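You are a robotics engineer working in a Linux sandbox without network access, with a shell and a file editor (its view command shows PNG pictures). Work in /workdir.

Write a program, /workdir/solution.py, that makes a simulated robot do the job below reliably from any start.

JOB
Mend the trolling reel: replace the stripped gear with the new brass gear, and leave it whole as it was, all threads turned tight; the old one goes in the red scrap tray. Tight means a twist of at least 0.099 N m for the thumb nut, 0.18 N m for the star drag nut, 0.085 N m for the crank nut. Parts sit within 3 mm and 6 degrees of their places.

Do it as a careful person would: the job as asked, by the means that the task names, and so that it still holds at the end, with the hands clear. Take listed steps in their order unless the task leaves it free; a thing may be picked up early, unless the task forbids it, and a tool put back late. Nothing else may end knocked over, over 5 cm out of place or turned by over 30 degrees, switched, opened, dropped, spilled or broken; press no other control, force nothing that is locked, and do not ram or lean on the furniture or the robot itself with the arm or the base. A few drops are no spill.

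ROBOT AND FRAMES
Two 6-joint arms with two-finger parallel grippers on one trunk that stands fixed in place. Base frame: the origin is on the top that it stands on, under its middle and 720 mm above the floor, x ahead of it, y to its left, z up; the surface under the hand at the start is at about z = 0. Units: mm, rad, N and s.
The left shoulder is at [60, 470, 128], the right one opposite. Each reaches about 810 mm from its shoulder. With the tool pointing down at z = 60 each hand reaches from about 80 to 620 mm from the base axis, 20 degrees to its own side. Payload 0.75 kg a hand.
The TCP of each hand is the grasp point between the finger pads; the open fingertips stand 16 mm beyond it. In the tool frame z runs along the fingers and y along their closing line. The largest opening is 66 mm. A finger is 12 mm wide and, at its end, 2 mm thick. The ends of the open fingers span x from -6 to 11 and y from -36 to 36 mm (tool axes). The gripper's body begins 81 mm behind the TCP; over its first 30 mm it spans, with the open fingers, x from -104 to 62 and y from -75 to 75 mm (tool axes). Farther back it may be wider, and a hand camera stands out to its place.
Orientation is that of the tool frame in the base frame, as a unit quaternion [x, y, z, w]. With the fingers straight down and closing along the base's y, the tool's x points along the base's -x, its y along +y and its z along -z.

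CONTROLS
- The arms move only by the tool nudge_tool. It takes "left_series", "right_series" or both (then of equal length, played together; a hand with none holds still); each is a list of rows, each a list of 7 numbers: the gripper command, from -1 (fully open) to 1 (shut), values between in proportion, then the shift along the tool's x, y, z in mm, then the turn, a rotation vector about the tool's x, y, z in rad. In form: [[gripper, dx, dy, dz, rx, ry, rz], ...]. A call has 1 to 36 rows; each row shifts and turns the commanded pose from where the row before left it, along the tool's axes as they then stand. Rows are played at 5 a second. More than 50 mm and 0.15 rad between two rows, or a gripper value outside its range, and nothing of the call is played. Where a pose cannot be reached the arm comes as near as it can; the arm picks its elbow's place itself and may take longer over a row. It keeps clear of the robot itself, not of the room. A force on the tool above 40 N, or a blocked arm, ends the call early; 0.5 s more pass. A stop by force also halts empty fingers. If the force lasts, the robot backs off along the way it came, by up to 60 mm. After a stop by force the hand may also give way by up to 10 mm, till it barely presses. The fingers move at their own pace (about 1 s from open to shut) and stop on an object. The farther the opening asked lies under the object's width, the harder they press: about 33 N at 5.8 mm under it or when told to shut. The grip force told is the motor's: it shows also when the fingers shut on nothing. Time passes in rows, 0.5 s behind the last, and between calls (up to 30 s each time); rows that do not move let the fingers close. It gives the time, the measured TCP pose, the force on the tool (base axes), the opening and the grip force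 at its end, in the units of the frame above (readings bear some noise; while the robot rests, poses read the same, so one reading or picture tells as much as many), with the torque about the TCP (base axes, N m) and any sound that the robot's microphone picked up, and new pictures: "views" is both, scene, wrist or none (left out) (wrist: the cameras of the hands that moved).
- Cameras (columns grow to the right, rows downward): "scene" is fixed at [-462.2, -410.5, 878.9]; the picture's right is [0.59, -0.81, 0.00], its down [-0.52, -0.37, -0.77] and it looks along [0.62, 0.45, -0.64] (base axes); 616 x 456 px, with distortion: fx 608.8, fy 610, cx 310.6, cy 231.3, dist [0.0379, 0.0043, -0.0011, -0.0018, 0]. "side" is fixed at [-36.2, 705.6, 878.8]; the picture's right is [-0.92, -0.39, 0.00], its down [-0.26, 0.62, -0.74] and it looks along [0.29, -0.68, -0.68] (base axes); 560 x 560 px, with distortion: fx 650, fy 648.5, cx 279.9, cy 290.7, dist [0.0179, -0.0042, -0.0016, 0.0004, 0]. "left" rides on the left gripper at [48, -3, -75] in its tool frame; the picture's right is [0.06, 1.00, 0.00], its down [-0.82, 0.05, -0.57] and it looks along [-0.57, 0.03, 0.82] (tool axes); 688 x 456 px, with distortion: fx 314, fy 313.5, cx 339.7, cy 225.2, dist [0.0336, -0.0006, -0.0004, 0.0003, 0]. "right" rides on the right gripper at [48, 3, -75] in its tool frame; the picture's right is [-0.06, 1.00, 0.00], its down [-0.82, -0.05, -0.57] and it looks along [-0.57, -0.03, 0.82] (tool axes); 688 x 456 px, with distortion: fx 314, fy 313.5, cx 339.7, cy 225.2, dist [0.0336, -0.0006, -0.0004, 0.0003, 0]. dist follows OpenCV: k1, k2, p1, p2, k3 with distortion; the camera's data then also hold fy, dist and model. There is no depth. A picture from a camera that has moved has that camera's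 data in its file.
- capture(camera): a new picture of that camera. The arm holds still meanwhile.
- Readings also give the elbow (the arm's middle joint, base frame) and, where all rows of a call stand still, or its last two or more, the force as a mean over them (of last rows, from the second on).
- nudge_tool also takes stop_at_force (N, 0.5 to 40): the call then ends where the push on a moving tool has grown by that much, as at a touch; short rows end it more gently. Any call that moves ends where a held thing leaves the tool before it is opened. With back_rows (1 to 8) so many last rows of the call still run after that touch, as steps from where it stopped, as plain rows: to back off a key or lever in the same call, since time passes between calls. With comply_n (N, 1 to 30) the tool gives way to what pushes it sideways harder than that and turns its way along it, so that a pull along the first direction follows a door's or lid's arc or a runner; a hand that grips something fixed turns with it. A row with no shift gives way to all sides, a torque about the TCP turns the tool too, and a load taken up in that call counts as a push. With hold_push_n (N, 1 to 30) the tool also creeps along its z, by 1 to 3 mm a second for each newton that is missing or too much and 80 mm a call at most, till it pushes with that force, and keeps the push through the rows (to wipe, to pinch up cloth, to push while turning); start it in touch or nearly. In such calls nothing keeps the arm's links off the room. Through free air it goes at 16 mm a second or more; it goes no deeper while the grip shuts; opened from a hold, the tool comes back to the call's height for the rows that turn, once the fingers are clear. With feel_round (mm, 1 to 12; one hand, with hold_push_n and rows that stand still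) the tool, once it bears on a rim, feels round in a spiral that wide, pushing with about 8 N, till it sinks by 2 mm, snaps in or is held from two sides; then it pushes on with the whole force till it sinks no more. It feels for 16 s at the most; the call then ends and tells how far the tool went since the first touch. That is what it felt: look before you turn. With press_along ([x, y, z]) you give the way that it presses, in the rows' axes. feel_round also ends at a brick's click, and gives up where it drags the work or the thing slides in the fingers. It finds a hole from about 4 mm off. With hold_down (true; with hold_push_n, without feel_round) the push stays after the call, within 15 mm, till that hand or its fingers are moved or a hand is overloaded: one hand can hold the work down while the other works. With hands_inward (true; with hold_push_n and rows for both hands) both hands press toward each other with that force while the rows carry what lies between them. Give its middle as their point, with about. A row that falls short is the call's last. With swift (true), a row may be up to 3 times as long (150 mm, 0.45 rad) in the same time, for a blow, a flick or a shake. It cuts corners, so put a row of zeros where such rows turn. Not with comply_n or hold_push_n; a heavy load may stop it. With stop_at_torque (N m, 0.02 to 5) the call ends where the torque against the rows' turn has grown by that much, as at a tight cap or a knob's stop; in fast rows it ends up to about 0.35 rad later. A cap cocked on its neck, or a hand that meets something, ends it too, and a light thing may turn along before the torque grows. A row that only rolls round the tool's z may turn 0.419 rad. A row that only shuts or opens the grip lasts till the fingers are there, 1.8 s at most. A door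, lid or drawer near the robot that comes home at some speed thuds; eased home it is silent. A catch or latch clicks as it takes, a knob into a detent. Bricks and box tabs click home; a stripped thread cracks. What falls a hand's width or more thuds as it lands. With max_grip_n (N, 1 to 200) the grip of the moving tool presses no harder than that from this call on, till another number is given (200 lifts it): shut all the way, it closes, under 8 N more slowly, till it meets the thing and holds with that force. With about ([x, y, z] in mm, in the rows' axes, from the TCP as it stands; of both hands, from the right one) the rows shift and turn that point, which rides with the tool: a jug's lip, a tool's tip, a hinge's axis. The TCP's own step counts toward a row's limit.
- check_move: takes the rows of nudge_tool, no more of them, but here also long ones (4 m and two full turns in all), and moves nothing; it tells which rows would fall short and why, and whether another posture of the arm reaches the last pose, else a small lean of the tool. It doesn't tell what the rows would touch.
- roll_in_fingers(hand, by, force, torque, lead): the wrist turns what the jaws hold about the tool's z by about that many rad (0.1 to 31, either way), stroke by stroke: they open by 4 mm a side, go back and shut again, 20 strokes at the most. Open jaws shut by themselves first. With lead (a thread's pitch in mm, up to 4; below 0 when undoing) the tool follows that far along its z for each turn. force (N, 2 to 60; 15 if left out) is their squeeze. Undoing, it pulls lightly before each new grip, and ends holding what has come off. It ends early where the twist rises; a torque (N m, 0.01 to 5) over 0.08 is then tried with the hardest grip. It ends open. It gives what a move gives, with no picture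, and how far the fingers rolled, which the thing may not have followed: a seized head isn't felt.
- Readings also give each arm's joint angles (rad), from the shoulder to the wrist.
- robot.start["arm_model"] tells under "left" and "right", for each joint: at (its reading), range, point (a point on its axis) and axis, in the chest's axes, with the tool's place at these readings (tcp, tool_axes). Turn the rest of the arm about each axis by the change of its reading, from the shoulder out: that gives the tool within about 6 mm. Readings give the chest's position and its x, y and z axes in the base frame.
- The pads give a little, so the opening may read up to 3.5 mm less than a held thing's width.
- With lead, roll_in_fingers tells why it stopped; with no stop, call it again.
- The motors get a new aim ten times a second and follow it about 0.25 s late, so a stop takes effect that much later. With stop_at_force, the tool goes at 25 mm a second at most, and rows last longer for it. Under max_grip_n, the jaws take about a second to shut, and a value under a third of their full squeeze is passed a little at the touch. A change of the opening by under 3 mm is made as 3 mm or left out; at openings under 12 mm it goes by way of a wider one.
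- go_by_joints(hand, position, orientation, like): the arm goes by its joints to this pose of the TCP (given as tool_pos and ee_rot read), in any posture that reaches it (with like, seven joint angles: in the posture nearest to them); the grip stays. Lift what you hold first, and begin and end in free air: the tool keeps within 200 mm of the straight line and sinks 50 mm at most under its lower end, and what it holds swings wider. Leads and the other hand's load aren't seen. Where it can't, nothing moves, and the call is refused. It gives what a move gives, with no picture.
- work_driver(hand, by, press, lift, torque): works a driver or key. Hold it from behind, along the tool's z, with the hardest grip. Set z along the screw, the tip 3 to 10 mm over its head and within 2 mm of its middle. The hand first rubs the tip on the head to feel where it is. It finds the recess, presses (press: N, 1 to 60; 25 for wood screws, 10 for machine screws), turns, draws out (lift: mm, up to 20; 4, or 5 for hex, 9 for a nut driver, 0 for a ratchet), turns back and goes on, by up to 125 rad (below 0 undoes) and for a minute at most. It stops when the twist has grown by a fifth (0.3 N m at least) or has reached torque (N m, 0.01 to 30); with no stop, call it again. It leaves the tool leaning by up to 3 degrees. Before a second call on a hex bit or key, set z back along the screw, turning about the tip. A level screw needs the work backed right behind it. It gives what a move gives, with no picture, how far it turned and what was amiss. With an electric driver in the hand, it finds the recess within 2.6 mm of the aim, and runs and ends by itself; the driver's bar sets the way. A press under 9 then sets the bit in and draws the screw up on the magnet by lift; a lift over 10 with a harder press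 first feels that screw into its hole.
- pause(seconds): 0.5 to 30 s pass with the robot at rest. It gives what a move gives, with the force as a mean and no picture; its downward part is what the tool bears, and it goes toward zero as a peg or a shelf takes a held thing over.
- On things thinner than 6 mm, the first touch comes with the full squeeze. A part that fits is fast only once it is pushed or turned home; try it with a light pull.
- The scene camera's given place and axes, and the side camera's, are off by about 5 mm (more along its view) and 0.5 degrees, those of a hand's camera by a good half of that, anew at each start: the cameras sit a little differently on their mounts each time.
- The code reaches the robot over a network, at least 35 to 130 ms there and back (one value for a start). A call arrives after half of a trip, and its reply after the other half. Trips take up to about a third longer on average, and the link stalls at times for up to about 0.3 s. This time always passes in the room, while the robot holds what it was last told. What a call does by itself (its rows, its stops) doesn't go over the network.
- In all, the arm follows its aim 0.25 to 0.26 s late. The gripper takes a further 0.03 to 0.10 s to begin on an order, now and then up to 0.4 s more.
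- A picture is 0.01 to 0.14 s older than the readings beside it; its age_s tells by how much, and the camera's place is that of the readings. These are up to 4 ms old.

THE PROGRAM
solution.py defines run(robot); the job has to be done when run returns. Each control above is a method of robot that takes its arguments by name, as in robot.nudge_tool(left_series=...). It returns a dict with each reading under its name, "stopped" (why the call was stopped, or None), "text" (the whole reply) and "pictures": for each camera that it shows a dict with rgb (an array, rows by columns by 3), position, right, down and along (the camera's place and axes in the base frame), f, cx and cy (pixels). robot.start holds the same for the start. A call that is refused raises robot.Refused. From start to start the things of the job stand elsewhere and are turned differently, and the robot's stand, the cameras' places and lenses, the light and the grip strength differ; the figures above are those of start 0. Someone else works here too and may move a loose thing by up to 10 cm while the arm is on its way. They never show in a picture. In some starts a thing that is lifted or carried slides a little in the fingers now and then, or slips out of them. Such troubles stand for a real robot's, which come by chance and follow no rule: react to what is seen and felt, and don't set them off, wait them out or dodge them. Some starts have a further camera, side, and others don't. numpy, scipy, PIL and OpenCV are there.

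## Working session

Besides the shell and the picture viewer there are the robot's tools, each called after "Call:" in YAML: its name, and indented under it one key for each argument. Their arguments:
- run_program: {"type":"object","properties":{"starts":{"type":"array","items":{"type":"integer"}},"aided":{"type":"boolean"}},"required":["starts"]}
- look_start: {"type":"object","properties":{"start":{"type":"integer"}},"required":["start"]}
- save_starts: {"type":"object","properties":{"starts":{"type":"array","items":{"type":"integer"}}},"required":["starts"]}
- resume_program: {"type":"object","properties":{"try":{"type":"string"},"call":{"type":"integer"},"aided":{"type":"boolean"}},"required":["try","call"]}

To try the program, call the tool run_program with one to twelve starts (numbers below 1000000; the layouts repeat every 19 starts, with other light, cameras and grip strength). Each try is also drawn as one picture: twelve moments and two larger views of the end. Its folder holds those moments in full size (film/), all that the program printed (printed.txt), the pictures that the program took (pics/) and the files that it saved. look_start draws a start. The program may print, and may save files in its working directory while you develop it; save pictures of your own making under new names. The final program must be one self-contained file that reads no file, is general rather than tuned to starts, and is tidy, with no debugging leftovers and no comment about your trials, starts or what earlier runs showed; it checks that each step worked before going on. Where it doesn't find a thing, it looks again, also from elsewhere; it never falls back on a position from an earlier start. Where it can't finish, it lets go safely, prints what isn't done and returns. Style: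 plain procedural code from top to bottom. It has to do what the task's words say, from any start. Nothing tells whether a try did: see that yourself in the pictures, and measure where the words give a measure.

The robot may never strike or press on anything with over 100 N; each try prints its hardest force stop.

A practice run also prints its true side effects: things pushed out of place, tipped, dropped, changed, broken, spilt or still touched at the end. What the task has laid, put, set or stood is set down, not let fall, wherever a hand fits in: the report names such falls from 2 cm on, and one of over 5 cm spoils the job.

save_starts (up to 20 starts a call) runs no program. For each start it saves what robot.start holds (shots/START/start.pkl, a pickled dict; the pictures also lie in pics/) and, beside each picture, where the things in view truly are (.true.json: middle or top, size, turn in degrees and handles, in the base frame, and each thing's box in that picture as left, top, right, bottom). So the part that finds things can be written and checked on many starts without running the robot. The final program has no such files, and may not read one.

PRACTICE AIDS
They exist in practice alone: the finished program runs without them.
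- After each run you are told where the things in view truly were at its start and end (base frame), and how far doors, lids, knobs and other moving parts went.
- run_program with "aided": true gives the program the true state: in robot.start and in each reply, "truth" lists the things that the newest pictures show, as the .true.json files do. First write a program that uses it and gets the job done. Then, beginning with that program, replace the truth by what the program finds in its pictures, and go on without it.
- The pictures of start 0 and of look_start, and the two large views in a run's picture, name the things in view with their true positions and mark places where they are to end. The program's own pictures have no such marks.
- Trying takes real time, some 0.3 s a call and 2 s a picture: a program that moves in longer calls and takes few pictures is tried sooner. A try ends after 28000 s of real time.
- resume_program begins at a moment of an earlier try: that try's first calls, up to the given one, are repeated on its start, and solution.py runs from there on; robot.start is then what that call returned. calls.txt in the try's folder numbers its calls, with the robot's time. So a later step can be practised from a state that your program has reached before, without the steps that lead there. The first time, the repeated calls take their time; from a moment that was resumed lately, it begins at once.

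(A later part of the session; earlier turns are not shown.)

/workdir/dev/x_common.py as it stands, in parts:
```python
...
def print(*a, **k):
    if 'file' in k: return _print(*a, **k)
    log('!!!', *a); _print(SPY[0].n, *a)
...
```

```bash
cd /workdir; cat dev/p50_parts.py dev/p52_watch.py dev/p54_plan.py dev/p60_bench.py
```

```text
# ---------------------------------------------------------------------------------------------
# The parts.
# ---------------------------------------------------------------------------------------------

UPRIGHT = np.eye(4)
ON_ITS_SIDE = twist([0, 0, 9.8, 0, np.radians(93), 0])
ON_ITS_RIM = twist([-6, 0, 14.8, 0, np.pi / 2, 0])
UPSIDE_DOWN = twist([0, 0, 16, 0, np.pi, 0])


def make_rest(shape, grips, width, opening, period, stance=UPRIGHT):
    """A way for a part to rest. grips: poses of the tool on it, the usual one first. width: what the fingers read
    on it. period: the turn by which it looks the same. stance: how it is tipped over."""
    return {"shape": shape, "grips": grips, "grip": grips[0], "width": width, "opening": opening, "period": period,
            "round": period < 10, "stance": stance}


def gear_rests(colour):
    upright = [disc(14.3, 0, 12, colour, "t"), disc(8.8, 12, 16, colour, "t"), disc(5.8, 16, 16.05, "hole", "t")]
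    on_rim = placed([disc(14.6, 0, 12, colour, "tb"), disc(8.8, 12, 16, colour, "ts")], ON_ITS_RIM)
    upside_down = [disc(8.8, 0, 4, colour), disc(14.3, 4, 16, colour, "t"), disc(4.8, 16, 16.05, "hole", "t")]
    return [make_rest(upright, [tips_at((2, 0, 4), 0)], 29.4, 44, 5),
            make_rest(on_rim, [leaning(tips_at((2, 0, 10.6), 0), 0.78), leaning(tips_at((-0.8, 0, 13.5), 180), -0.84)],
                      29.4, 44, 360, ON_ITS_RIM),
            make_rest(upside_down, [leaning(tips_at((-1.2, 0, 6.2), 0), 0.73)], 29.4, 44, 5, UPSIDE_DOWN)]


def crank_rests():
    knobs = [leaning(tips_at((x, 43.9 * y, z), yaw), lean)
             for x, z, yaw, lean in ((20, 3.5, 0, 0.70), (16, 9, 180, -0.82)) for y in SIDES]
    return [make_rest(CRANK, [tips_at((0, 3, 1), 90)], 18.7, 34, 180),
            make_rest(placed(CRANK, ON_ITS_SIDE), knobs, 16.5, 32, 360, ON_ITS_SIDE)]


def make_part(name, seat, clear, *rests, **more):
    """seat: its place and yaw on the reel. clear: the height of the tip of its pin. gate: the height at which the
    pin begins to guide it closely. Each of its rests is one tumble further from upright. A nut has a pitch, the
    height at which its thread takes, and the twist (N m) to tighten it to."""
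    rests = [rest | {"tumbles": count} for count, rest in enumerate(rests)]
    return {"name": name, "seat": frame(seat[:3], seat[3]), "clear": clear, "gate": clear, "pitch": 0, "rests": rests,
            "seat_period": rests[0]["period"], "place": "reel", "pose": None, **rests[0], **more}


def make_parts():
    """The parts in the order of taking them off, then the new gear and the tray."""
    crank_nut = make_rest(CRANK_NUT, [tips_at((0, 0, 5), 0)], 16.6, 28, 5)
    star = make_rest(STAR, [tips_at((-1.5, 0, 8.5), 0)], 50.7, 64, 72)
    thumb_nut = make_rest(THUMB_NUT, [tips_at((0, 0, 6.5), 0)], 14.6, 25, 5)
    boss = [frame(yaw=turn) @ tips_at((0, 3, 22.5), 90) for turn in (0, 180, 45, -45, 135, -135, 90, -90)]
    return [make_part("crank nut", (0, 0, 145, 0), 154, crank_nut, pitch=1.0, thread=151.3, twist=0.15),
            make_part("crank", (0, 0, 137, 0), 154, *crank_rests(), gate=144),
            make_part("star drag nut", (0, 0, 116, 90), 154, star, pitch=1.0, thread=123.3, twist=0.25, gate=144),
            make_part("thumb nut", (28, -31, 104, 0), 113, thumb_nut, pitch=0.8, thread=109.0, twist=0.16),
            make_part("thumb nut", (28, 31, 104, 0), 113, thumb_nut, pitch=0.8, thread=109.0, twist=0.16),
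            make_part("side cover", (0, 0, 84, 0), 154, make_rest(COVER, boss, 29.1, 44, 360), gate=114),
            make_part("old gear", (0, 0, 84, 0), 154, *gear_rests("brown"), seat_period=180),
            make_part("new gear", (0, 0, 84, 0), 154, *gear_rests("gold"), seat_period=180, gate=144, place="lost"),
            make_part("scrap tray", (0, 0, 0, 0), 0, make_rest(TRAY, [UPRIGHT], 0, 0, 180), place="lost")]


# ---------------------------------------------------------------------------------------------
# Keeping track. The job's record holds the arms, the poses of the reel and the leaflet, and the
# parts. A part's place is the reel, the bench, the tray, a hand (left or right), or lost.
# ---------------------------------------------------------------------------------------------


def solids_of(job, places, without=None):
    return [piece for part in job["parts"] if part["place"] in places and part is not without
            for piece in placed(part["shape"], part["pose"])]


def scenery(job, without=None):
    fixtures = placed(REEL, job["reel"]) + POST + placed(LEAFLET, job["leaflet"])
    return fixtures + solids_of(job, ("reel", "bench", "tray"), without)


def pose_held(arm):
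    return tool_pose(arm) @ arm["load"]["held"]


def calibrate_on_reel(arm, job, view, without=None):
    """Calibrate on the reel and the parts on it, but for one that is being worked on."""
    landmarks = placed(REEL, job["reel"]) + solids_of(job, ("reel",), without)
    others = solids_of(job, ("bench", "tray", arm["hand"]))
    if without and without["place"] == "reel":
        others += placed(without["shape"], without["pose"])
    return calibrate(arm, view, landmarks, others, frame(carry(job["reel"], (20, 0, 110))))


def look(arm, job, without=None):
    """A new view from a hand. Only over the reel does enough of it show to calibrate on."""
    view = hand_view(arm)
    if arm["load"]:
        arm["load"]["pose"] = pose_held(arm)
    if length(tips_of(arm)[:2] - carry(job["reel"], (20, 0, 0))[:2]) < 70:
        calibrate_on_reel(arm, job, view, without)
    return view


def fit_part(view, job, part, pose, pivot, shift, turn):
    """Refine a guess at a part's pose, which is good to a shift and a turn about a pivot. Returns the share of its
    edges that the view has, and the pose."""
    sigma = spread(shift, (0.2, 0.2, 0.01) if part["round"] else turn)
    others = scenery(job, part) + solids_of(job, job["arms"], part)
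    fit = fit_solids(view, placed(part["shape"], pose), others, pivot, sigma)
    return fit["share"] * min(1.0, fit["matched"] / 20), fit["motion"] @ pose


def yaws_of(part, within):
    """The yaws to try for a part that may have turned by so much."""
    half = 0 if part["round"] else min(within, part["period"] / 2)
    return yaw_of(part["pose"]) + np.arange(-(half // 6), half // 6 + 1) * 6.0


def same_outline(part, pose, yaws):
    """The poses that colour can't tell from a given one: the cover is one red disc, wherever its boss lies."""
    if part["shape"] is not COVER:
        return [pose]
    middle = frame(part["shape"][0]["place"][:3, 3] * (1, 1, 0))
    return [frame((pose @ middle)[:3, 3], yaw) @ inverse(middle) for yaw in yaws[::2]]


def sight(view, job, part, middle, reach, within, least=0.45):
    """Look for a part within reach of a point. If more than a least share of its edges shows, its pose is noted and
    that share returned, else 0. A close match of a round part's colours counts for some edges."""
    step, yaws = max(1.0, length(view["pose"][:3, 3] - middle) / 150), yaws_of(part, within)
    known = [other["pose"][:2, 3] for other in job["parts"][:-1] if other is not part and other["place"] == "bench"]
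    best, found = least, None
    for match, guess in locate([view], part["shape"], middle, reach, yaws, step, 4):
        if match > 0.4 and all(length(guess[:2, 3] - place) > 12 for place in known):
            fits = [fit_part(view, job, part, start, start, (3, 3, 0.1), (0.2, 0.2, 6))
                    for start in same_outline(part, guess, yaws)]
            for share, pose in fits + [(match - 0.52, guess)] * part["round"]:
                if share > best:
                    best, found = share, frame(pose[:3, 3], yaw_of(pose))
    if found is None:
        return 0.0
    part["pose"] = found
    return best


def identify(view, job, part, middle, reach):
    """sight, for a part that may have tumbled: its rest is noted too. In doubt it is upright."""
    options = []
    for guess in [part | rest for rest in part["rests"]]:
        share = sight(view, job, guess, middle, reach, 180, 0.3)
        covered = overlap(view, placed(guess["shape"], guess["pose"])) if share else 0.0
        if share > 0.45 or covered > 0.6:
            options.append((share + 2 * covered + 0.2 * (not guess["tumbles"]), guess))
    if options:
        part.update(max(options, key=lambda option: option[0])[1])
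    return bool(options)


def on_axis(job, part, height, yaw):
    """A part's pose on its pin."""
    return frame((*(job["reel"] @ part["seat"])[:2, 3], height), yaw)


def sight_on_pin(view, job, part, heights):
    """Look for a part at these heights on its pin. If it shows, its pose is noted."""
    places = [on_axis(job, part, height, 0)[:3, 3] for height in heights]
    match, guess = max((locate([view], part["shape"], place, 0, yaws_of(part, 36), 1.0)[0] for place in places),
                       key=lambda option: option[0])
    share, pose = fit_part(view, job, part, guess, guess, (0.3, 0.3, 2), (0.3, 0.3, 6))
    if match + share > 0.85:
        part["pose"] = on_axis(job, part, pose[2, 3], yaw_of(pose))
    return match + share > 0.85


def inspect_held(arm, job, part):
    """Measure how a part lies in the fingers. False if it doesn't show near where they gripped it."""
    view = look(arm, job)
    share, pose = fit_part(view, job, part, tool_pose(arm) @ part["gripped"], tool_pose(arm) @ FINGERTIPS,
                           (2, 0.5, 0.1 if part["round"] else 1.5), (0.5, 1.5, 3))
    if share > 0.3:
        part["held"] = inverse(tool_pose(arm)) @ pose
    return share > 0.15


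# ---------------------------------------------------------------------------------------------
# Finding room for the hand and for the parts.
# ---------------------------------------------------------------------------------------------


def obstacles(job, without=None):
    """Points on all that is in a hand's way, spots that are kept for parts included."""
    kept = [piece for part in job["parts"] if "spot" in part and part is not without
            for piece in placed(part["shape"], part["spot"])]
    return rim_points(scenery(job, without) + kept)


def clearance(tool, opening, points):
    """How far sideways the hand stays from those points that are high enough to meet it. Its fingers, camera and
    body are boxes, each with its back, front, half width and bottom in the tool's frame."""
    x, y, z = carry(inverse(tool), points).T
    up = np.clip(16 - z, 0, 90)
    fingers = (-11 - 0.36 * up, 16 + 0.2 * up, opening / 2 + 8 + np.minimum(0.47 * up, 22), 21)
    camera, body = (0, 72, 24, -57), (-104, 62, 75, -75)
    return min(np.maximum(np.maximum(back - x, x - front), abs(y) - side)[z < bottom].min(initial=100.0)
               for back, front, side, bottom in (fingers, camera, body))


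def turned(pose, period):
    """The poses in which a part looks the same, the least turned first."""
    return [pose @ frame(yaw=yaw) for yaw in sorted(wrap(np.arange(0, 360, period)), key=abs)]


def facing(arm, poses, grip, wanted):
    """That one of a part's poses for which the wrist's roll is nearest to a wanted one, and within its range."""
    rolls = np.array([roll_for(arm, pose @ grip) for pose in poses])
    return poses[np.argmin(abs(rolls - wanted) + 10 * (abs(rolls) > ROLL_LIMIT + 0.03))]


def reaches(arm, place):
    """Whether a hand that points down can work at a place, with room to rise from it."""
    return ceiling(arm, place) > (120 if place[2] < 50 else TRAVEL_HEIGHT - 10)


def roomiest(arm, part, poses, grips, points):
    """Those of a part's poses in which the hand can take these grips, with their merits, the best first."""
    options = []
    for pose in poses:
        turn = max(abs(roll_for(arm, pose @ grip)) for grip in grips)
        if turn < ROLL_LIMIT:
            room = min(clearance(pose @ grip, part["opening"], points) for grip in grips)
            if room > -4:
                options.append((min(22.0, room) - 2 * turn, pose))
    return sorted(options, key=lambda option: -option[0])


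def bare_bench(views, pose, radius):
    """Whether the bench is seen bare, in one view or another, all round a place."""
    grid = pixel_grid((-radius, -radius), (radius + 1,) * 2, radius / 4)
    spots = carry(pose, np.dstack([grid, np.zeros(grid.shape[:2])]))
    looks = [look_up(view, pixels_of(view, carry(inverse(view["pose"]), spots))) for view in views]
    bare = [likeness(view, rgb, "bench") * seen > 0.4 for view, (rgb, seen) in zip(views, looks)]
    return np.max(bare, 0).mean() > 0.94


def free_spot(arm, job, part, shared=False):
    """A pose on the bench for a part, near the reel, with room for its present grip and its usual one. The patch
    that both arms reach is kept for parts that they are to share."""
    points, rim, options = obstacles(job, part), rim_points(part["shape"]), []
    grips = [part["grip"]] if np.allclose(part["grip"], part["grips"][0]) else [part["grip"], part["grips"][0]]
    low, high = rim[:, :2].min(0), rim[:, :2].max(0)
    for spot in pixel_grid((0, -480), (391, 481), 15).reshape(-1, 2):
        from_reel = length(spot - job["reel"][:2, 3])
        both = all(reaches(other, (*spot, 0)) for other in job["arms"].values())
        if (from_reel > 380 or shared > both or not reaches(arm, (*spot, 0))
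                or length(spot - arm["chain"]["points"][0, :2]) < 200):
            continue
        near = points[np.hypot(*(points[:, :2] - spot).T) < 170 + 4 * max(map(lean_of, grips))]
        for merit, pose in roomiest(arm, part, turned(frame((*spot, 0)), 30), grips, near)[:3]:
            local = carry(inverse(pose), near)[:, :2]
            room = np.maximum(low - local, local - high).max(1).min(initial=100.0)
            if room > 12 and merit > 0:
                cramped = max(0.0, 30 + high[0] - spot[0]) + max(0.0, 170 - length(spot))
                options.append((merit + 0.7 * min(room, 35) - 0.04 * from_reel - 0.3 * cramped - 25 * both, pose))
    for _, pose in sorted(options, key=lambda option: -option[0]):
        if (bare_bench(job["views"], pose @ frame((*(low + high) / 2, 0)), (high - low).min() / 2 + 12)
                and all(in_reach(arm, pose @ grip) for grip in grips)):
            return pose
    raise RuntimeError(f"there is no room on the bench for the {part['name']}")


# ---------------------------------------------------------------------------------------------
# Taking parts from the bench and setting them down.
# ---------------------------------------------------------------------------------------------


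def over(part, tool, gap):
    """A gripping pose, raised till the fingertips are a gap above the part."""
    return raised(tool, rim_points(part["shape"])[:, 2].max() - (part["grip"] @ FINGERTIPS)[2, 3] + gap)


def close_on(arm, part, force):
    set_grip(arm, 0, force)
    if abs(arm["width"] - part["width"]) > 2.5:
        raise RuntimeError(f"the fingers did not close on the {part['name']}")


def take_hold(arm, part):
    """Note that the fingers have a part; what they grip is midway between them."""
    part["gripped"] = inverse(tool_pose(arm)) @ part["pose"]
    part["gripped"][1, 3] -= (part["gripped"] @ part["grip"] @ FINGERTIPS)[1, 3]
    part["place"], part["held"], arm["load"] = arm["hand"], part["gripped"], part


def let_go(arm, part, place):
    ease(arm)
    part["pose"] = frame(pose_held(arm)[:3, 3], yaw_of(pose_held(arm)))
    part["place"], arm["load"] = place, None
    set_grip(arm, part["opening"])


def best_grip(arm, job, part, pose):
    """Choose a part's grip, and that one of the poses in which it looks like a given one for which the hand has the
    most room. Next to a tall thing the hand leans away from it."""
    points = obstacles(job, part)
    leans = sorted(np.arange(-6, 7) * 0.24, key=abs)
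    for lean, grip in [(lean, leaning(grip, lean)) for lean in leans for grip in part["grips"]]:
        options = roomiest(arm, part, turned(pose, max(10, part["period"])), [grip], points)
        options.sort(key=lambda option: 0.04 * abs(wrap(yaw_of(option[1]) - yaw_of(pose))) - option[0])
        for _, option in options if lean_of(grip) < 50 else ():
            if in_reach(arm, option @ grip):
                part["grip"], part["cramped"] = grip, lean != 0
                return option
    raise RuntimeError(f"the {arm['hand']} hand has no room for the {part['name']}")


def confirm(arm, job, part, reach):
    """Measure anew a part that stands under the hand."""
    if not sight(look(arm, job), job, part, part["pose"][:3, 3], reach, 18, 0.22):
        part["place"] = "lost"
        raise RuntimeError(f"the {part['name']} does not stand where it should")


def pick_up(arm, job, part):
    part["pose"] = best_grip(arm, job, part, part["pose"])
    set_grip(arm, min(FULL_OPENING, part["opening"] + 16))
    travel(arm, over(part, part["pose"] @ part["grip"], 45))
    confirm(arm, job, part, 15)
    settle(arm, over(part, part["pose"] @ part["grip"], 8), 1.0, 2.0)
    confirm(arm, job, part, 8)
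    set_grip(arm, part["opening"])
    if carry(part["grip"], finger_corners(0, 1))[:, 2].min() < 2:
        settle(arm, raised(part["pose"] @ part["grip"], 5), 0.6)
        touch_down(arm, part["pose"] @ part["grip"])
    else:
        settle(arm, part["pose"] @ part["grip"], 0.6)
    close_on(arm, part, 40)
    take_hold(arm, part)
    move(arm, raised(tool_pose(arm), 25), 8)


def set_down(arm, job, part, pose, place):
    """Stand the held part at a pose, feeling for what it stands on."""
    travel(arm, raised(pose @ inverse(part["held"]), 45))
    inspect_held(arm, job, part)
    goal = pose @ inverse(part["held"])
    settle(arm, raised(goal, 8), 1.5)
    touch_down(arm, goal)
    let_go(arm, part, place)
    part["pose"][2, 3] = np.clip(part["pose"][2, 3], pose[2, 3] - 1, pose[2, 3] + 1)
    move(arm, over(part, tool_pose(arm), 20), 6)
    part.update(part["rests"][part["tumbles"]])
    confirm(arm, job, part, 15)


def turn_over(part):
    """Take a held part as one that is a tumble nearer to upright, with the hand leaning the other way."""
    rest = part["rests"][part["tumbles"] - 1]
    tip = part["stance"] @ inverse(rest["stance"])
    held = part["held"] @ tip
    part.update(rest, grip=inverse(tip) @ part["grip"], held=held, gripped=held, width=part["width"])
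```

```bash
cd /workdir; cat dev/p70_survey.py dev/p80_job.py dev/p32_search.py
```

```text
# ---------------------------------------------------------------------------------------------
# Getting to know the scene and the arms.
# ---------------------------------------------------------------------------------------------

# The stretch of the bench that the hands can work on.
BENCH_MIDDLE, BENCH_REACH = np.array([150, 0, 0]), (200, 400)


def side_of(arm):
    return 1 if arm["hand"] == "left" else -1


def withdraw(arm):
    """Take a hand up and out to its own side."""
    here = tool_pose(arm)
    move(arm, raised(here, max(0.0, 340 - here[2, 3])))
    move(arm, tips_at((270, 440 * side_of(arm), 325), 0), lowest=340)


def lookout(arm, job, offset, height, yaw):
    """A pose over a place beside the reel; the offset's y and the yaw are mirrored to the arm's own side."""
    place = job["reel"][:2, 3] + (offset[0], offset[1] * side_of(arm))
    return tips_at((*place, height), -yaw * side_of(arm))


def whole_reel(job):
    """The reel with the parts that are on it, in its own frame."""
    return REEL + [piece for part in job["parts"] if part["place"] == "reel"
                   for piece in placed(part["shape"], part["seat"])]


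def view_from(arm, pose):
    """Take a hand to a pose for a picture, before its camera has been found on its mount."""
    move(arm, pose)
    play(arm, [arm["command"]], views="wrist")
    return make_view(arm["reply"]["pictures"][arm["hand"]])


def find_reel(job):
    """Find the reel in the fixed cameras' views or, failing that, from one place over the bench after another."""
    for place in (None, (170, -150), (120, -280), (200, -20)):
        views = [view_from(job["arms"]["right"], tips_at((*place, 270), 90))] if place else job["views"]
        match, job["reel"] = locate(views, whole_reel(job), BENCH_MIDDLE, BENCH_REACH, np.arange(-180, 180, 15), 4)[0]
        if match > 0.22:
            for part in job["parts"]:
                part["pose"] = job["reel"] @ part["seat"]
            return
    raise RuntimeError("the reel is nowhere to be seen")


def get_bearings(arm, job):
    """Find a hand's camera on its mount, and calibrate the arm on the reel. Returns the views taken."""
    set_grip(arm, FULL_OPENING)
    for offset, yaw in (((60, 150), 60), ((20, 200), 90), ((100, 220), 30)):
        view = view_from(arm, lookout(arm, job, offset, 290, yaw))
        arm["bench"] = view["bench"]
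        arm["mount"] = find_mount(view, forward(arm["chain"], arm["joints"])[0], arm["width"])
        if arm["mount"] is not None:
            break
    else:
        raise RuntimeError(f"the {arm['hand']} camera does not show the fingers")
    views, pivot = [], frame(carry(job["reel"], (20, 0, 60)))
    for x, y, height, yaw in ((30, 130, 220, 80), (0, 200, 230, 120), (110, 190, 220, 150), (70, 120, 200, 20)):
        if not in_reach(arm, lookout(arm, job, (x, y), height, yaw)):
            continue
        move(arm, lookout(arm, job, (x, y), height, yaw))
        for _ in range(0 if views else 2):
            view = hand_view(arm)
            yaws = yaw_of(job["reel"]) + np.arange(-15, 16, 5)
            seen = locate([view], whole_reel(job), job["reel"][:3, 3], 70, yaws, 2.5)[0][1]
            correct(arm, view, pivot, seen @ inverse(job["reel"]), np.diag(spread((3, 3, 12), (4, 4, 2)) ** 2))
        view = hand_view(arm)
        views += [view] * calibrate_on_reel(arm, job, view)
    if len(views) < 2:
        raise RuntimeError(f"the {arm['hand']} camera does not show the reel")
    return views


def switch_to(job, hand):
    """Make one hand the working one, with the other out of its way. Returns its arm."""
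    arm = job["arms"][hand]
    if job["arm"] is not arm:
        withdraw(job["arm"])
        job["arm"] = arm
    if not arm.get("knows_reel"):
        job["views"] += get_bearings(arm, job)
        arm["knows_reel"] = True
    return arm


def watch_posts(arm, job, places, height):
    """Poses from which a hand's camera sees places on the bench, each with its place; the nearer to the first place,
    the sooner."""
    points, shoulder, posts = obstacles(job), arm["chain"]["points"][0, :2], []
    for place in places:
        for turn in (0, 70, -70):
            yaw = np.degrees(np.arctan2(*(place - shoulder)[::-1])) + turn
            spot = carry(frame((*place, 0), yaw), (-20, 0, 0))
            pose = tips_at((*spot[:2], min(height, ceiling(arm, spot)) - 16), yaw)
            if (ceiling(arm, spot) > 120 and length(spot[:2] - shoulder) > 160
                    and clearance(pose, FULL_OPENING, points) > 15):
                posts.append((length(place - places[0]) + abs(turn), pose, np.r_[place, 0]))
    return [post[1:] for post in sorted(posts, key=lambda post: post[0])]


def spot_from(arm, job, part, posts, reach):
    """Go from one watch post to the next till a part is identified. False if it never is."""
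    for pose, middle in posts:
        if in_reach(arm, pose):
            travel(arm, pose)
            if identify(look(arm, job), job, part, middle, reach):
                return True
    return False


def search(job, part):
    """Look for a thing: on its pin if it was last near that, then on the bench, from more and more sides. One that
    can tumble is then looked at from close by."""
    arm, last, seat = job["arm"], part["pose"][:3, 3].copy(), job["reel"] @ part["seat"]
    part.update(part["rests"][0], place="lost")
    set_grip(arm, FULL_OPENING)
    if length(last[:2] - seat[:2, 3]) < 40 and last[2] > 60:
        travel(arm, at_travel_height(facing(arm, turned(seat, 90), part["grip"], 0.0) @ part["grip"]))
        if sight_on_pin(look(arm, job), job, part, np.arange(seat[2, 3], part["clear"] + 2, 2)):
            part["place"] = "reel"
            return
    places = [last[:2], *pixel_grid((50, -390), (291, 391), 120).reshape(-1, 2)]
    if not spot_from(arm, job, part, watch_posts(arm, job, places, TRAVEL_HEIGHT)[:16], 200):
        raise RuntimeError(f"the {part['name']} is nowhere to be seen")
    if len(part["rests"]) > 1:
        spot_from(arm, job, part, watch_posts(arm, job, [part["pose"][:2, 3]], 95), 25)
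    part["place"] = "bench"


def survey(job):
    """Find the reel, the leaflet, the tray and the new gear, get to know the right arm, and keep a spot on the
    bench for each part that is to come off, the largest first."""
    pictures = job["arm"]["robot"].start["pictures"]
    job["views"] = [make_view(pictures[name]) for name in ("scene", "side") if name in pictures]
    fixed = len(job["views"])
    find_reel(job)
    arm = switch_to(job, "right")
    arm["friction"] = wrist_friction(arm)
    foot = LEAFLET[:2] + [block(23, 230, -1, 0, "bench", "", (3, 0))]
    job["leaflet"] = locate(job["views"], foot, (330, -100, 0), (200, 250), np.arange(-40, 41, 2.5), 5)[0][1]
    gear, tray = job["parts"][-2:]
    tray["pose"] = locate(job["views"], TRAY, BENCH_MIDDLE, BENCH_REACH, np.arange(0, 180, 10), 4)[0][1]
    gear["pose"] = locate(job["views"], gear["shape"], BENCH_MIDDLE, BENCH_REACH, [0], 3)[0][1]
    for part in (tray, gear):
        seen = any(sight(view, job, part, BENCH_MIDDLE, BENCH_REACH, 90) for view in job["views"][fixed:][::-1])
        if seen or (part is tray and not reaches(arm, tray["pose"][:3, 3])):
            part["place"] = "bench"
        else:
            search(job, part)
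    for part in sorted(job["parts"][:6], key=lambda part: -np.ptp(rim_points(part["shape"])[:, :2], axis=0).prod()):
        part["spot"] = free_spot(arm, job, part)


# ---------------------------------------------------------------------------------------------
# The steps of the job. Each starts from wherever its part is, so it can be tried again.
# ---------------------------------------------------------------------------------------------


def pick_up_squarely(arm, job, part):
    """Pick a part up in its proper grip. One that is cramped is first put in a free spot, one that has tumbled is
    turned back step by step."""
    for _ in range(6):
        pick_up(arm, job, part)
        if not part["cramped"] and not part["tumbles"]:
            return
        if not part["cramped"]:
            turn_over(part)
        set_down(arm, job, part, free_spot(arm, job, part), "bench")
        search(job, part)
    raise RuntimeError(f"the {part['name']} can't be gripped squarely")


def fetch(job, part, hand):
    """Get a part into a hand; what that hand doesn't reach, the other one first puts where both do."""
    if not reaches(job["arms"][hand], part["pose"][:3, 3]):
        other = switch_to(job, "left" if hand == "right" else "right")
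        spot = free_spot(other, job, part, shared=True)
        (take_off if part["place"] == "reel" else pick_up_squarely)(other, job, part)
        set_down(other, job, part, spot, "bench")
    arm = switch_to(job, hand)
    (take_off if part["place"] == "reel" else pick_up_squarely)(arm, job, part)
    return arm


def park(job, part):
    if part["place"] == "reel":
        spot = free_spot(job["arms"]["right"], job, part)
        set_down(fetch(job, part, "right"), job, part, spot, "bench")
    del part["spot"]


def in_tray(job, part):
    x, y, _ = carry(inverse(job["parts"][-1]["pose"]), part["pose"][:3, 3])
    return abs(x) < 42 and abs(y) < 29


def scrap(job, part):
    tray = job["parts"][-1]
    arm = switch_to(job, "right" if reaches(job["arms"]["right"], tray["pose"][:3, 3]) else "left")
    search(job, tray)
    if in_tray(job, part):
        return
    fetch(job, part, arm["hand"])
    travel(arm, raised(best_grip(arm, job, part, tray["pose"]) @ inverse(part["held"]), 110))
    confirm(arm, job, tray, 25)
    set_down(arm, job, part, best_grip(arm, job, part, raised(tray["pose"], TRAY_FLOOR)), "tray")
    search(job, tray)
    if not in_tray(job, part):
        raise RuntimeError(f"the {part['name']} is not in the tray")


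def refit(job, part):
    arm = job["arms"]["right"]
    on_thread = part["place"] == "reel" and part["pitch"] and part["pose"][2, 3] < part["thread"] + 1
    if on_thread:
        come_to(switch_to(job, "right"), job, part, -ROLL_LIMIT)
    else:
        put_on(fetch(job, part, "right"), job, part)
    if part["pitch"]:
        screw_down(arm, job, part)
    check_seated(arm, job, part)


def free_hand(job):
    """Empty the working hand without letting anything fall, and raise it."""
    arm = job["arm"]
    part = arm["load"]
    ease(arm)
    if part:
        pose = pose_held(arm)
        on_pin = length(pose[:2, 3] - (job["reel"] @ part["seat"])[:2, 3]) < 12 and pose[2, 3] < part["clear"] + 4
        if on_pin and not comes_away(arm):
            let_go(arm, part, "lost")
        else:
            if on_pin:
                draw_off(arm, job, part)
            set_down(arm, job, part, free_spot(arm, job, part), "bench")
    set_grip(arm, min(FULL_OPENING, max(arm["width"] + 10, 25)))
    move(arm, at_travel_height(tool_pose(arm)), 10)


def persist(job, step, part):
    """Do a step. After a trouble, free the hand, find the part anew and try again."""
    for attempt in range(8):
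        try:
            if attempt:
                free_hand(job)
            if part["place"] not in ("reel", "bench"):
                search(job, part)
            step(job, part)
            return
        except (RuntimeError, job["arm"]["robot"].Refused) as trouble:
            print(f"Trouble: {trouble}.")
            if job["arm"]["load"] is None and part["place"] != "lost":
                if part["place"] in job["arms"]:
                    part["pose"] = tool_pose(job["arm"]) @ part["held"]
                part["place"] = "lost"
    raise RuntimeError(f"giving up on the {part['name']}")


def run(robot):
    arms = {hand: make_arm(robot, hand) for hand in ("left", "right")}
    job = {"arms": arms, "arm": arms["left"], "parts": make_parts()}
    *covering, old_gear, new_gear, _ = job["parts"]
    steps = ([(park, part) for part in covering] + [(scrap, old_gear)]
             + [(refit, part) for part in [new_gear, *covering[::-1]]])
    try:
        survey(job)
        while steps:
            persist(job, *steps[0])
            steps.pop(0)
        print("The reel is mended, and the old gear is in the scrap tray.")
    except (RuntimeError, robot.Refused) as trouble:
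        left = ", ".join(f"{step.__name__} the {part['name']}" for step, part in steps)
        print(f"Stopped: {trouble}. Not done: {left}.")
    try:
        free_hand(job)
        withdraw(job["arm"])
    except (RuntimeError, robot.Refused) as trouble:
        print(f"The hand is not clear: {trouble}.")
# ---------------------------------------------------------------------------------------------
# Searching: where in a view a shape's colours are.
# ---------------------------------------------------------------------------------------------


def pixel_grid(low, high, step):
    return np.stack(np.meshgrid(np.arange(low[0], high[0], step), np.arange(low[1], high[1], step)), -1).astype(float)


def rim_points(shape):
    """Points along the top rims of a shape's solids, some 8 mm apart."""
    points = []
    for piece in shape:
        angles = np.linspace(0, 2 * np.pi, 8 * int(1 + length(piece["place"][:2, :2]) / 10), endpoint=False)
        ring = np.c_[np.cos(angles), np.sin(angles)]
        ring = ring if piece["round"] else ring / np.abs(ring).max(1, keepdims=True)
        points.append(carry(piece["place"], np.c_[ring, np.ones(len(ring))]))
    return np.vstack(points)


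def templates(shape, step):
    """A shape from straight above, as a template for each colour and height: plus inside, minus just outside."""
    radius = step * np.ceil(np.hypot(*rim_points(shape)[:, :2].T).max() / step + 4)
    grid = pixel_grid((-radius, -radius), (radius + step / 2,) * 2, step)
    rays = np.dstack([grid / 1e4, np.full(grid.shape[:2], -1.0)]).reshape(-1, 3)
    which = cast(placed(shape, frame((0, 0, -1e4))), rays)[1].reshape(grid.shape[:2])
    names = np.array([piece["colour"] for piece in shape] + ["around"])[which]
    heights = np.array([round(piece["place"][2, 2:].sum()) for piece in shape] + [0])[which]
    layers = {}
    for name, height in set(zip(names.ravel(), heights.ravel())):
        if name in COLOURS:
            inside = ((names == name) & (heights == height)).astype(np.float32)
            ring = cv2.dilate(inside, np.ones((7, 7))) * (names != name)
            weight = (names == name).sum() ** -0.5
            layers[name, height] = (inside - 0.7 * ring * min(1.0, inside.sum() / (ring.sum() + 1))) * weight
    area = sum(layer.clip(0).sum() for layer in layers.values())
    return {key: (layer / area).astype(np.float32) for key, layer in layers.items()}, radius


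def locate(views, shape, middle, reach, yaws, step, count=1):
    """The poses within reach of a point, at its height, where a shape's colours match the views best:
    a list of (match from 0 to 1, pose)."""
    low, maps, scores = np.array(middle[:2]) - reach, {}, []
    for yaw in yaws:
        layers, radius = templates(placed(shape, frame(yaw=yaw)), step)
        grid = pixel_grid(low - radius, low + 2 * np.array(reach) + radius + step / 2, step)
        for name, height in set(layers) - {key[:2] for key in maps if key[2] == radius}:
            spots = np.dstack([grid, np.full(grid.shape[:2], middle[2] + height)])
            looks = [look_up(view, pixels_of(view, carry(inverse(view["pose"]), spots))) for view in views]
            found = [likeness(view, rgb, name) * seen for view, (rgb, seen) in zip(views, looks)]
            seen = sum(seen * 1.0 for _, seen in looks)
            maps[name, height, radius] = np.where(seen, (sum(found) / seen.clip(1) + np.max(found, 0)) / 2, 0.1)
        scores.append(sum(cv2.matchTemplate(maps[*key, radius].astype(np.float32), layer, cv2.TM_CCORR)
                          for key, layer in layers.items()))
    scores, best = np.array(scores), []
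    for _ in range(count):
        turn, row, column = np.unravel_index(np.argmax(scores), scores.shape)
        best.append((float(scores.max()), frame((*(low + step * np.array([column, row])), middle[2]), yaws[turn])))
        near = int(radius / step)
        scores[:, max(0, row - near):row + near, max(0, column - near):column + near] = -1
    return best


def overlap(view, shape):
    """How well the patch of a shape's colour in a view covers what the shape would show of it, from 0 to 1."""
    solids = placed(shape, inverse(view["pose"]))
    rim = pixels_of(view, rim_points(solids))
    margin = np.ptp(rim, axis=0).max() / 2
    pixels = pixel_grid(rim.min(0) - margin, rim.max(0) + margin, margin / 20)
    which = cast(solids, rays_of(view, pixels.reshape(-1, 2)))[1].reshape(pixels.shape[:2])
    names = np.array([piece["colour"] for piece in shape] + ["around"])[which]
    colour = next((piece["colour"] for piece in shape if piece["colour"] in VIVID), "steel")
    rgb, seen = look_up(view, pixels)
    seen &= names != "hole"
    shown, meant = likeness(view, rgb, colour)[seen], names[seen] == colour
    return np.minimum(shown, meant).sum() / max(1.0, np.maximum(shown, meant).sum())
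```

```bash
cd /workdir; head -5 runs/045_start1002/calls.txt | cut -c1-250; ls runs/045_start1002 | head; ls runs/045_start1002/pics | wc -l; cat runs/045_start1002/printed.txt; cat dev/tw.py; cat dev/e20.py; cat dev/mk.sh
```

```text
1 2.0 s nudge_tool
2 3.8 s nudge_tool
3 5.2 s nudge_tool
4 9.4 s nudge_tool
5 10.1 s nudge_tool
calls.txt
film
film.png
pics
printed.txt
solution.py
222
The reel is mended, and the old gear is in the scrap tray.
"""last twists of each tightening, less the friction"""
import sys,glob,re,numpy as np
for run in sorted(glob.glob('/workdir/runs/'+sys.argv[1]+'*')):
    L=open(run+'/log.txt').read().split('\n');fr=float([l for l in L if 'friction' in l and '#' not in l][0].split()[-1]);row=[];tw=[]
    for i,l in enumerate(L):
        if '> tighten' in l: name=l.split('tighten')[1].split()[0];tw=[]
        if ' twists ' in l: tw+=[int(x.split('/')[0]) for x in l.split('twists')[1].split()]
        if '< tighten' in l: row.append('%s %s %.2f n%d'%(name,l.split()[-1][0],np.mean(tw[-4:])/100-fr,len(tw)))
    print(run.split('/')[-1],'fr %.3f'%fr,' | '.join(row))

wrapped('best_grip', lambda r, n, arm, job, part, pose: log('   best_grip', n, ps(r), 'lean %.0f' % lean_of(part['grip']), part['cramped']))
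wrapped('sight', lambda r, n, view, job, part, *a, **k: log('   sight', part['name'], part['tumbles'], '%.2f' % r, ps(part['pose'])))
def resumed(robot, run, ck, n):
    job = load(robot, run, ck); SPY[0].n = n; arm = job['arm'] = job['arms']['right']
    for a in job['arms'].values(): take_readings(a, robot.start); a['command'] = at_ease(a); a['grip'] = 1 - 2 * a['width'] / 66
    return job, arm
#!/bin/bash
cd /workdir; cat dev/p[0-9]*.py dev/x_common.py "$@" > solution.py; python3 -m py_compile solution.py
```

```bash
cd /workdir; cat dev/x_common.py; cat dev/L.sh; ls dev
```

```text
import pickle, os, time, traceback
np.set_printoptions(precision=2, suppress=True, linewidth=220)
LOG = open('log.txt', 'w'); SPY = [None]; LAST = {}
def log(*a): print(SPY[0].n if SPY[0] else 0, *a, file=LOG, flush=True)
def deg6(x): return np.r_[x[:3], np.degrees(x[3:])]
class Spy:
    def __init__(s, robot, n0=0): s.r = robot; s.start = robot.start; s.Refused = robot.Refused; s.n = n0; SPY[0] = s
    def __getattr__(s, name):
        def f(**k):
            rep = getattr(s.r, name)(**k); s.n += 1
            extra = [l for l in rep['text'].split('\n') if not l.startswith(('t:', 'left_', 'right_', 'left joints', 'right joints', 'chest', 'every row')) and 'stops so far' not in l]
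            if extra and name != 'capture': log('   #', name, ' | '.join(extra)[:300])
            return rep
        return f
def st(tag, arm):
    T = tool_pose(arm); r = arm['reply']; h = arm['hand']
    log('  ', tag, 't', r['t'], 'tip', tips_of(arm).round(1), 'yaw %.1f lean %.1f' % (yaw_of(T @ DOWN), lean_of(T)), 'w', arm['width'], arm['squeeze'], 'F', r[h + '_wrist_force'], 'Tz', r[h + '_ft_torque'][2], 'q6 %.2f' % arm['joints'][5])
def keep(tag, arm, view, job=None):
    os.makedirs('v', exist_ok=True)
    pickle.dump(dict(view=view | {'rgb': view['rgb'].astype(np.uint8), 'blind': None if view['blind'] is None else np.packbits(view['blind'])}, tool=tool_pose(arm), mount=camera_mount(arm), width=arm['width'], joints=arm['joints'], truth=arm['reply'].get('truth'), tag=tag,
                     job=job and {k: v for k, v in job.items() if k not in ('views', 'arms', 'arm')}), open('v/%04d.pkl' % SPY[0].n, 'wb'))
def save(job, *more):
    stash = [(a, a.pop('robot'), a.pop('reply')) for a in job['arms'].values()]
    views = job['views']; job['views'] = [v | {'rgb': v['rgb'].astype(np.uint8)} for v in views]
    pickle.dump((job, more), open('ck_%d.pkl' % SPY[0].n, 'wb')); log('CHECKPOINT', *more); job['views'] = views
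    for a, r, p in stash: a['robot'] = r; a['reply'] = p
def load(robot, run, n):
    job, more = pickle.load(open(f'/workdir/runs/{run}/ck_{n}.pkl', 'rb')); spy = Spy(robot, n)
    for a in job['arms'].values(): a['robot'] = spy; a['reply'] = robot.start
    for a in job['arms'].values():
        if 'band' in a: b = a.pop('band'); a['slack'] = np.ptp(b, axis=0) / 2; a['command'] = a['command'] - (b.mean(0) - SAG)
    for v in job['views']: v['rgb'] = v['rgb'].astype(np.float32)
    for a, b in zip(job['parts'], make_parts()): a.update({k: v for k, v in b.items() if k not in ('place', 'pose')}); a.pop('lying', None)
    return job
TRUE = {'crank nut': 'crank nut', 'crank': 'reel crank', 'star drag nut': 'star drag nut', 'thumb nut': 'thumb nut', 'side cover': 'reel side cover', 'old gear': 'stripped gear', 'new gear': 'new brass gear', 'scrap tray': 'red scrap tray'}
def truth_of(arm, part, pose=None):
    c = [t for t in arm['reply'].get('truth') or [] if t['name'] == TRUE[part['name']] and 'centre' in t]
    if not c: return ''
    pose = part['pose'] if pose is None else pose
    t = min(c, key=lambda t: length(np.array(t['centre'][:2]) - pose[:2, 3]))
    return f"T {t['centre'][:2]} z{t['foot_top_z'][0]} yaw {t['yaw']} tilt {t['tilt']}"
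def ps(p): return f"{p[:3, 3].round(1)} yaw {yaw_of(p):.1f} lean {lean_of(p):.1f}"
def wrapped(name, after, before=None):
    if name not in globals(): return
    f = globals()[name]
    def g(*a, **k):
        n = SPY[0].n
        if before: before(*a, **k)
        r = f(*a, **k); after(r, SPY[0].n - n, *a, **k); return r
    g.__name__ = name
    globals()[name] = g
wrapped('fit_solids', lambda r, n, *a, **k: LAST.update(fit=r))
wrapped('hand_view', lambda r, n, arm: LAST.update(arm=arm))
def _cal(r, n, arm, view, l, o, pivot):
    f = LAST['fit']; log('   cal', r, '%.2f' % f['share'], f['matched'], deg6(gap_between(pivot, inverse(f['motion']) @ pivot)).round(1), 'err', np.degrees(joint_errors(arm)).round(1), arm['errors'][12:15].round(1), deg6(arm['errors'][15:]).round(1))
wrapped('calibrate', _cal)
wrapped('look', lambda r, n, arm, job, *a: keep('look', arm, r, job))
wrapped('fit_part', lambda r, n, view, job, part, pose, *a, **k: log('   fit', part['name'], '%.2f' % r[0], LAST['fit']['matched'], ps(r[1]), 'by', (r[1] - pose)[:3, 3].round(1), truth_of(LAST['arm'], part, r[1]) if 'arm' in LAST else ''))
wrapped('locate', lambda r, n, v, s, m, reach, *a, **k: log('   locate', [(round(m, 2), p[:2, 3].round().tolist(), round(yaw_of(p))) for m, p in r[:2]]) if np.any(reach) else LAST.update(match=max(LAST.get('match', 0), r[0][0])))
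wrapped('sight_on_pin', lambda r, n, *a: log('   on pin', r, 'match %.2f' % LAST.pop('match', 0)))
wrapped('inspect_held', lambda r, n, arm, job, part: log('   held', r, (inverse(FINGERTIPS) @ part['held'])[:3, 3].round(1), deg6(untwist(part['held'] @ part['grip']))[3:].round(1), 'moved', deg6(untwist(inverse(part['gripped']) @ part['held'])).round(1), 'w', arm['width']))
wrapped('settle', lambda r, n, arm, goal, *a, **k: log('   settle', n, np.array(miss(arm, goal)).round(1), 'z %.1f' % tips_of(arm)[2]))
wrapped('set_grip', lambda r, n, arm, o, *a, **k: st('grip', arm) if not o else None)
def _stroke(r, n, arm, part, angle, *a, **k):
    if abs(angle) > 0.1: st(f'stroke {r} z{part["pose"][2, 3]:.1f}', arm)
    else: LAST.setdefault('tw', []).append('%d/%.1f' % (100 * twist_read(arm), arm['width']))
wrapped('stroke', _stroke)
wrapped('shift_grip', lambda *a, **k: None, lambda *a, **k: log('   twists', *LAST.pop('tw')) if 'tw' in LAST else None)
wrapped('tighten', lambda r, n, *a: log('   twists', *LAST.pop('tw', [])))
wrapped('wrist_friction', lambda r, n, *a: log('   friction %.3f' % r))
wrapped('swing', lambda r, n, arm, h, *a, **k: st('swing %.1f -> %.1f' % (h, r), arm))
wrapped('move', lambda r, n, arm, goal, pace=25, free=True, **k: None if free else st('push to %.1f' % (goal @ FINGERTIPS)[2, 3], arm))
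wrapped('free_spot', lambda r, n, *a, **k: log('   spot', ps(r)))
for _n in ('take_off', 'set_down', 'pick_up', 'put_on', 'slide_down', 'start_thread', 'screw_down', 'tighten', 'check_seated', 'set_upright'):
    wrapped(_n, lambda r, n, *a, _n=_n, **k: log('<', _n, n, r), lambda arm, job, part, *a, _n=_n, **k: log('>', _n, part['name'], arm['hand']))
wrapped('search', lambda r, n, job, part: log('< search', n, part['place'], ps(part['pose'])), lambda job, part: log('> search', part['name']))
wrapped('free_hand', lambda r, n, job: log('< free_hand', n), lambda job: log('> free_hand'))
wrapped('persist', lambda r, n, job, step, part: save(job, step.__name__, part['name'], 't', job['arm']['reply']['t'], time.strftime('%H:%M')))
wrapped('survey', lambda r, n, job: (log('leaflet', ps(job['leaflet']), 'tray', ps(job['parts'][-1]['pose']), 'gear', ps(job['parts'][-2]['pose'])), save(job, 'survey')))
def snap(arm, tag, job=None):
    v = hand_view(arm); keep(tag, arm, v, job); return v
_print = print
def print(*a, **k):
    if 'file' in k: return _print(*a, **k)
    log('!!!', *a); _print(SPY[0].n, *a)
_run = run
def run(robot):
    try: _run(Spy(robot))
    except Exception: log(traceback.format_exc()); _print(traceback.format_exc()[-300:])
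#!/bin/bash
# L.sh RUN_startS from to [width]
awk -v a=$2 -v b=$3 '$1>=a && $1<=b' /workdir/runs/$1/log.txt | grep -v "settle\|  cal \|locate\|fit [a-z ]* 0\.[01]" | sed 's/  */ /g; s/(the readings.*//; s/; the commanded.*//' | cut -c1-${4:-160}
L.sh
ba.py
base0.py
dv.py
e1.py
e10.py
e11.py
e12.py
e13.py
e14.py
e15.py
e16.py
e17.py
e18.py
e19.py
e2.py
e20.py
e21.py
e22.py
e23.py
e3.py
e4.py
e5.py
e6.py
e7.py
e8.py
e9.py
ed.py
held.py
m0.py
m1.py
m2.py
m3.py
m4.py
mk.sh
mont.py
moves.py
old
p10_geometry.py
p20_solids.py
p25_colours.py
p27_shapes.py
p30_vision.py
p32_search.py
p34_fingers.py
p40_arm.py
p42_motion.py
p44_look.py
p50_parts.py
p52_watch.py
p54_plan.py
p60_bench.py
p62_reel.py
p70_survey.py
p80_job.py
plot.py
rc.py
rcv.sh
rs.py
stats.py
t3.py
t_block.py
t_col.py
t_g2.py
t_gear.py
t_id.py
t_iou.py
t_lay.py
t_lean.py
t_loc.py
t_loc2.py
t_nut.py
t_park.py
t_room.py
t_sight.py
t_tray.py
tw.py
undef.py
vo.py
vv.py
x_common.py
x_model.py
```

```bash
cd /workdir; python3 - <<'E'
for run in ('045_start1002','045_start1006'):
    L=[l.split() for l in open(f'runs/{run}/calls.txt') if l[0].isdigit()]
    t=[0]+[float(l[1]) for l in L]
    d=[t[i+1]-t[i] for i in range(len(L))]
    # runs of equal short calls
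    i=0;out=[]
    while i<len(d):
        j=i
        while j<len(d) and 0.85<d[j]<1.2: j+=1
        if j-i>=4: out.append((i+1,j-i))
        i=max(j,i+1)
    print(run,len(L),out)
E
```

```text
045_start1002 951 [(20, 16), (623, 10), (701, 12), (716, 11), (819, 5), (935, 9)]
045_start1006 1038 [(20, 16), (37, 6), (738, 5), (811, 5), (908, 5), (1021, 10)]
```

```bash
cd /workdir; cat > solution.py <<'E'
def run(robot):
    s = robot.start
    print('start', s['right_tool_pos'], s['right_width'], s['right_ft_torque'], s['right_joint angles'][-1])
    out = []
    for k in range(14):
        r = robot.nudge_tool(right_series=[[1, 0, 0, 0, 0, 0, 0.025], [1, 0, 0, 0, 0, 0, 0]])
        out.append('%.2f/%.1f/%.3f' % (r['right_ft_torque'][2], r['right_width'], r['right_joint angles'][-1]))
        if 'crack' in r['text']: out.append('CRACK')
    print(*out)
E
```

```text
(no output)
```

Call:
resume_program:
  try: "045_start1002"
  call: 632

```text
start 1002: the program ran to its end; ended at 1297 s after 14 calls; force stops 0; side effects: reel nut0 is still touched; picture: runs/047_start1002/film.png
truly, at the start (base frame, mm): new brass gear middle [81.0, -200.0, 8.0], turned -152.0 degrees; reel side cover middle [125.0, -10.0, 100.0], turned -90.0 degrees; reel crank middle [105.0, -10.0, 154.0], turned -90.0 degrees; thumb nut middle [133.0, 21.0, 113.0], turned -90.0 degrees; thumb nut middle [133.0, -41.0, 113.0], turned -90.0 degrees; star drag nut middle [105.0, -12.0, 123.0], turned -90.0 degrees; crank nut middle [105.0, -10.0, 153.0], turned -90.0 degrees; red scrap tray top [20.0, 128.0, 4.0], turned -105.0 degrees; reel leaflet middle [483.0, -129.0, 133.0], turned -93.0 degrees; rod handle leaflet middle [444.0, 730.0, 133.0], turned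 -90.0 degrees
truly, at the end (base frame, mm): new brass gear middle [105.0, -10.0, 92.0], turned 111.0 degrees; reel side cover middle [125.0, -10.0, 100.0], turned -90.0 degrees; reel crank middle [254.0, -234.0, 17.0], turned -120.0 degrees; thumb nut middle [133.0, 21.0, 113.0], turned -143.0 degrees; thumb nut middle [73.0, -263.0, 9.0], turned -70.0 degrees; star drag nut middle [193.0, -174.0, 7.0], turned -120.0 degrees; crank nut middle [149.0, -232.0, 8.0], turned -120.0 degrees; stripped gear middle [20.0, 126.0, 12.0], turned -105.0 degrees; red scrap tray top [20.0, 128.0, 4.0], turned -105.0 degrees; red scrap tray middle [20.0, 128.0, 13.0], turned -105.0 degrees; reel leaflet middle [483.0, -129.0, 133.0], turned -93.0 degrees; rod handle leaflet middle [444.0, 730.0, 133.0], turned -90.0 degrees
start [134.1, 20.7, 127.2] 14.0 [-0.48, 0.09, -0.02] -2.032
0.20/14.0/-2.030 0.24/14.0/-2.002 0.24/14.0/-1.981 0.29/14.0/-1.955 0.26/14.0/-1.932 0.29/14.0/-1.906 0.28/14.2/-1.881 0.30/14.2/-1.857 0.31/14.2/-1.829 0.32/14.3/-1.808 0.31/14.3/-1.787 0.33/14.4/-1.761 0.33/14.6/-1.737 0.31/14.6/-1.714
```

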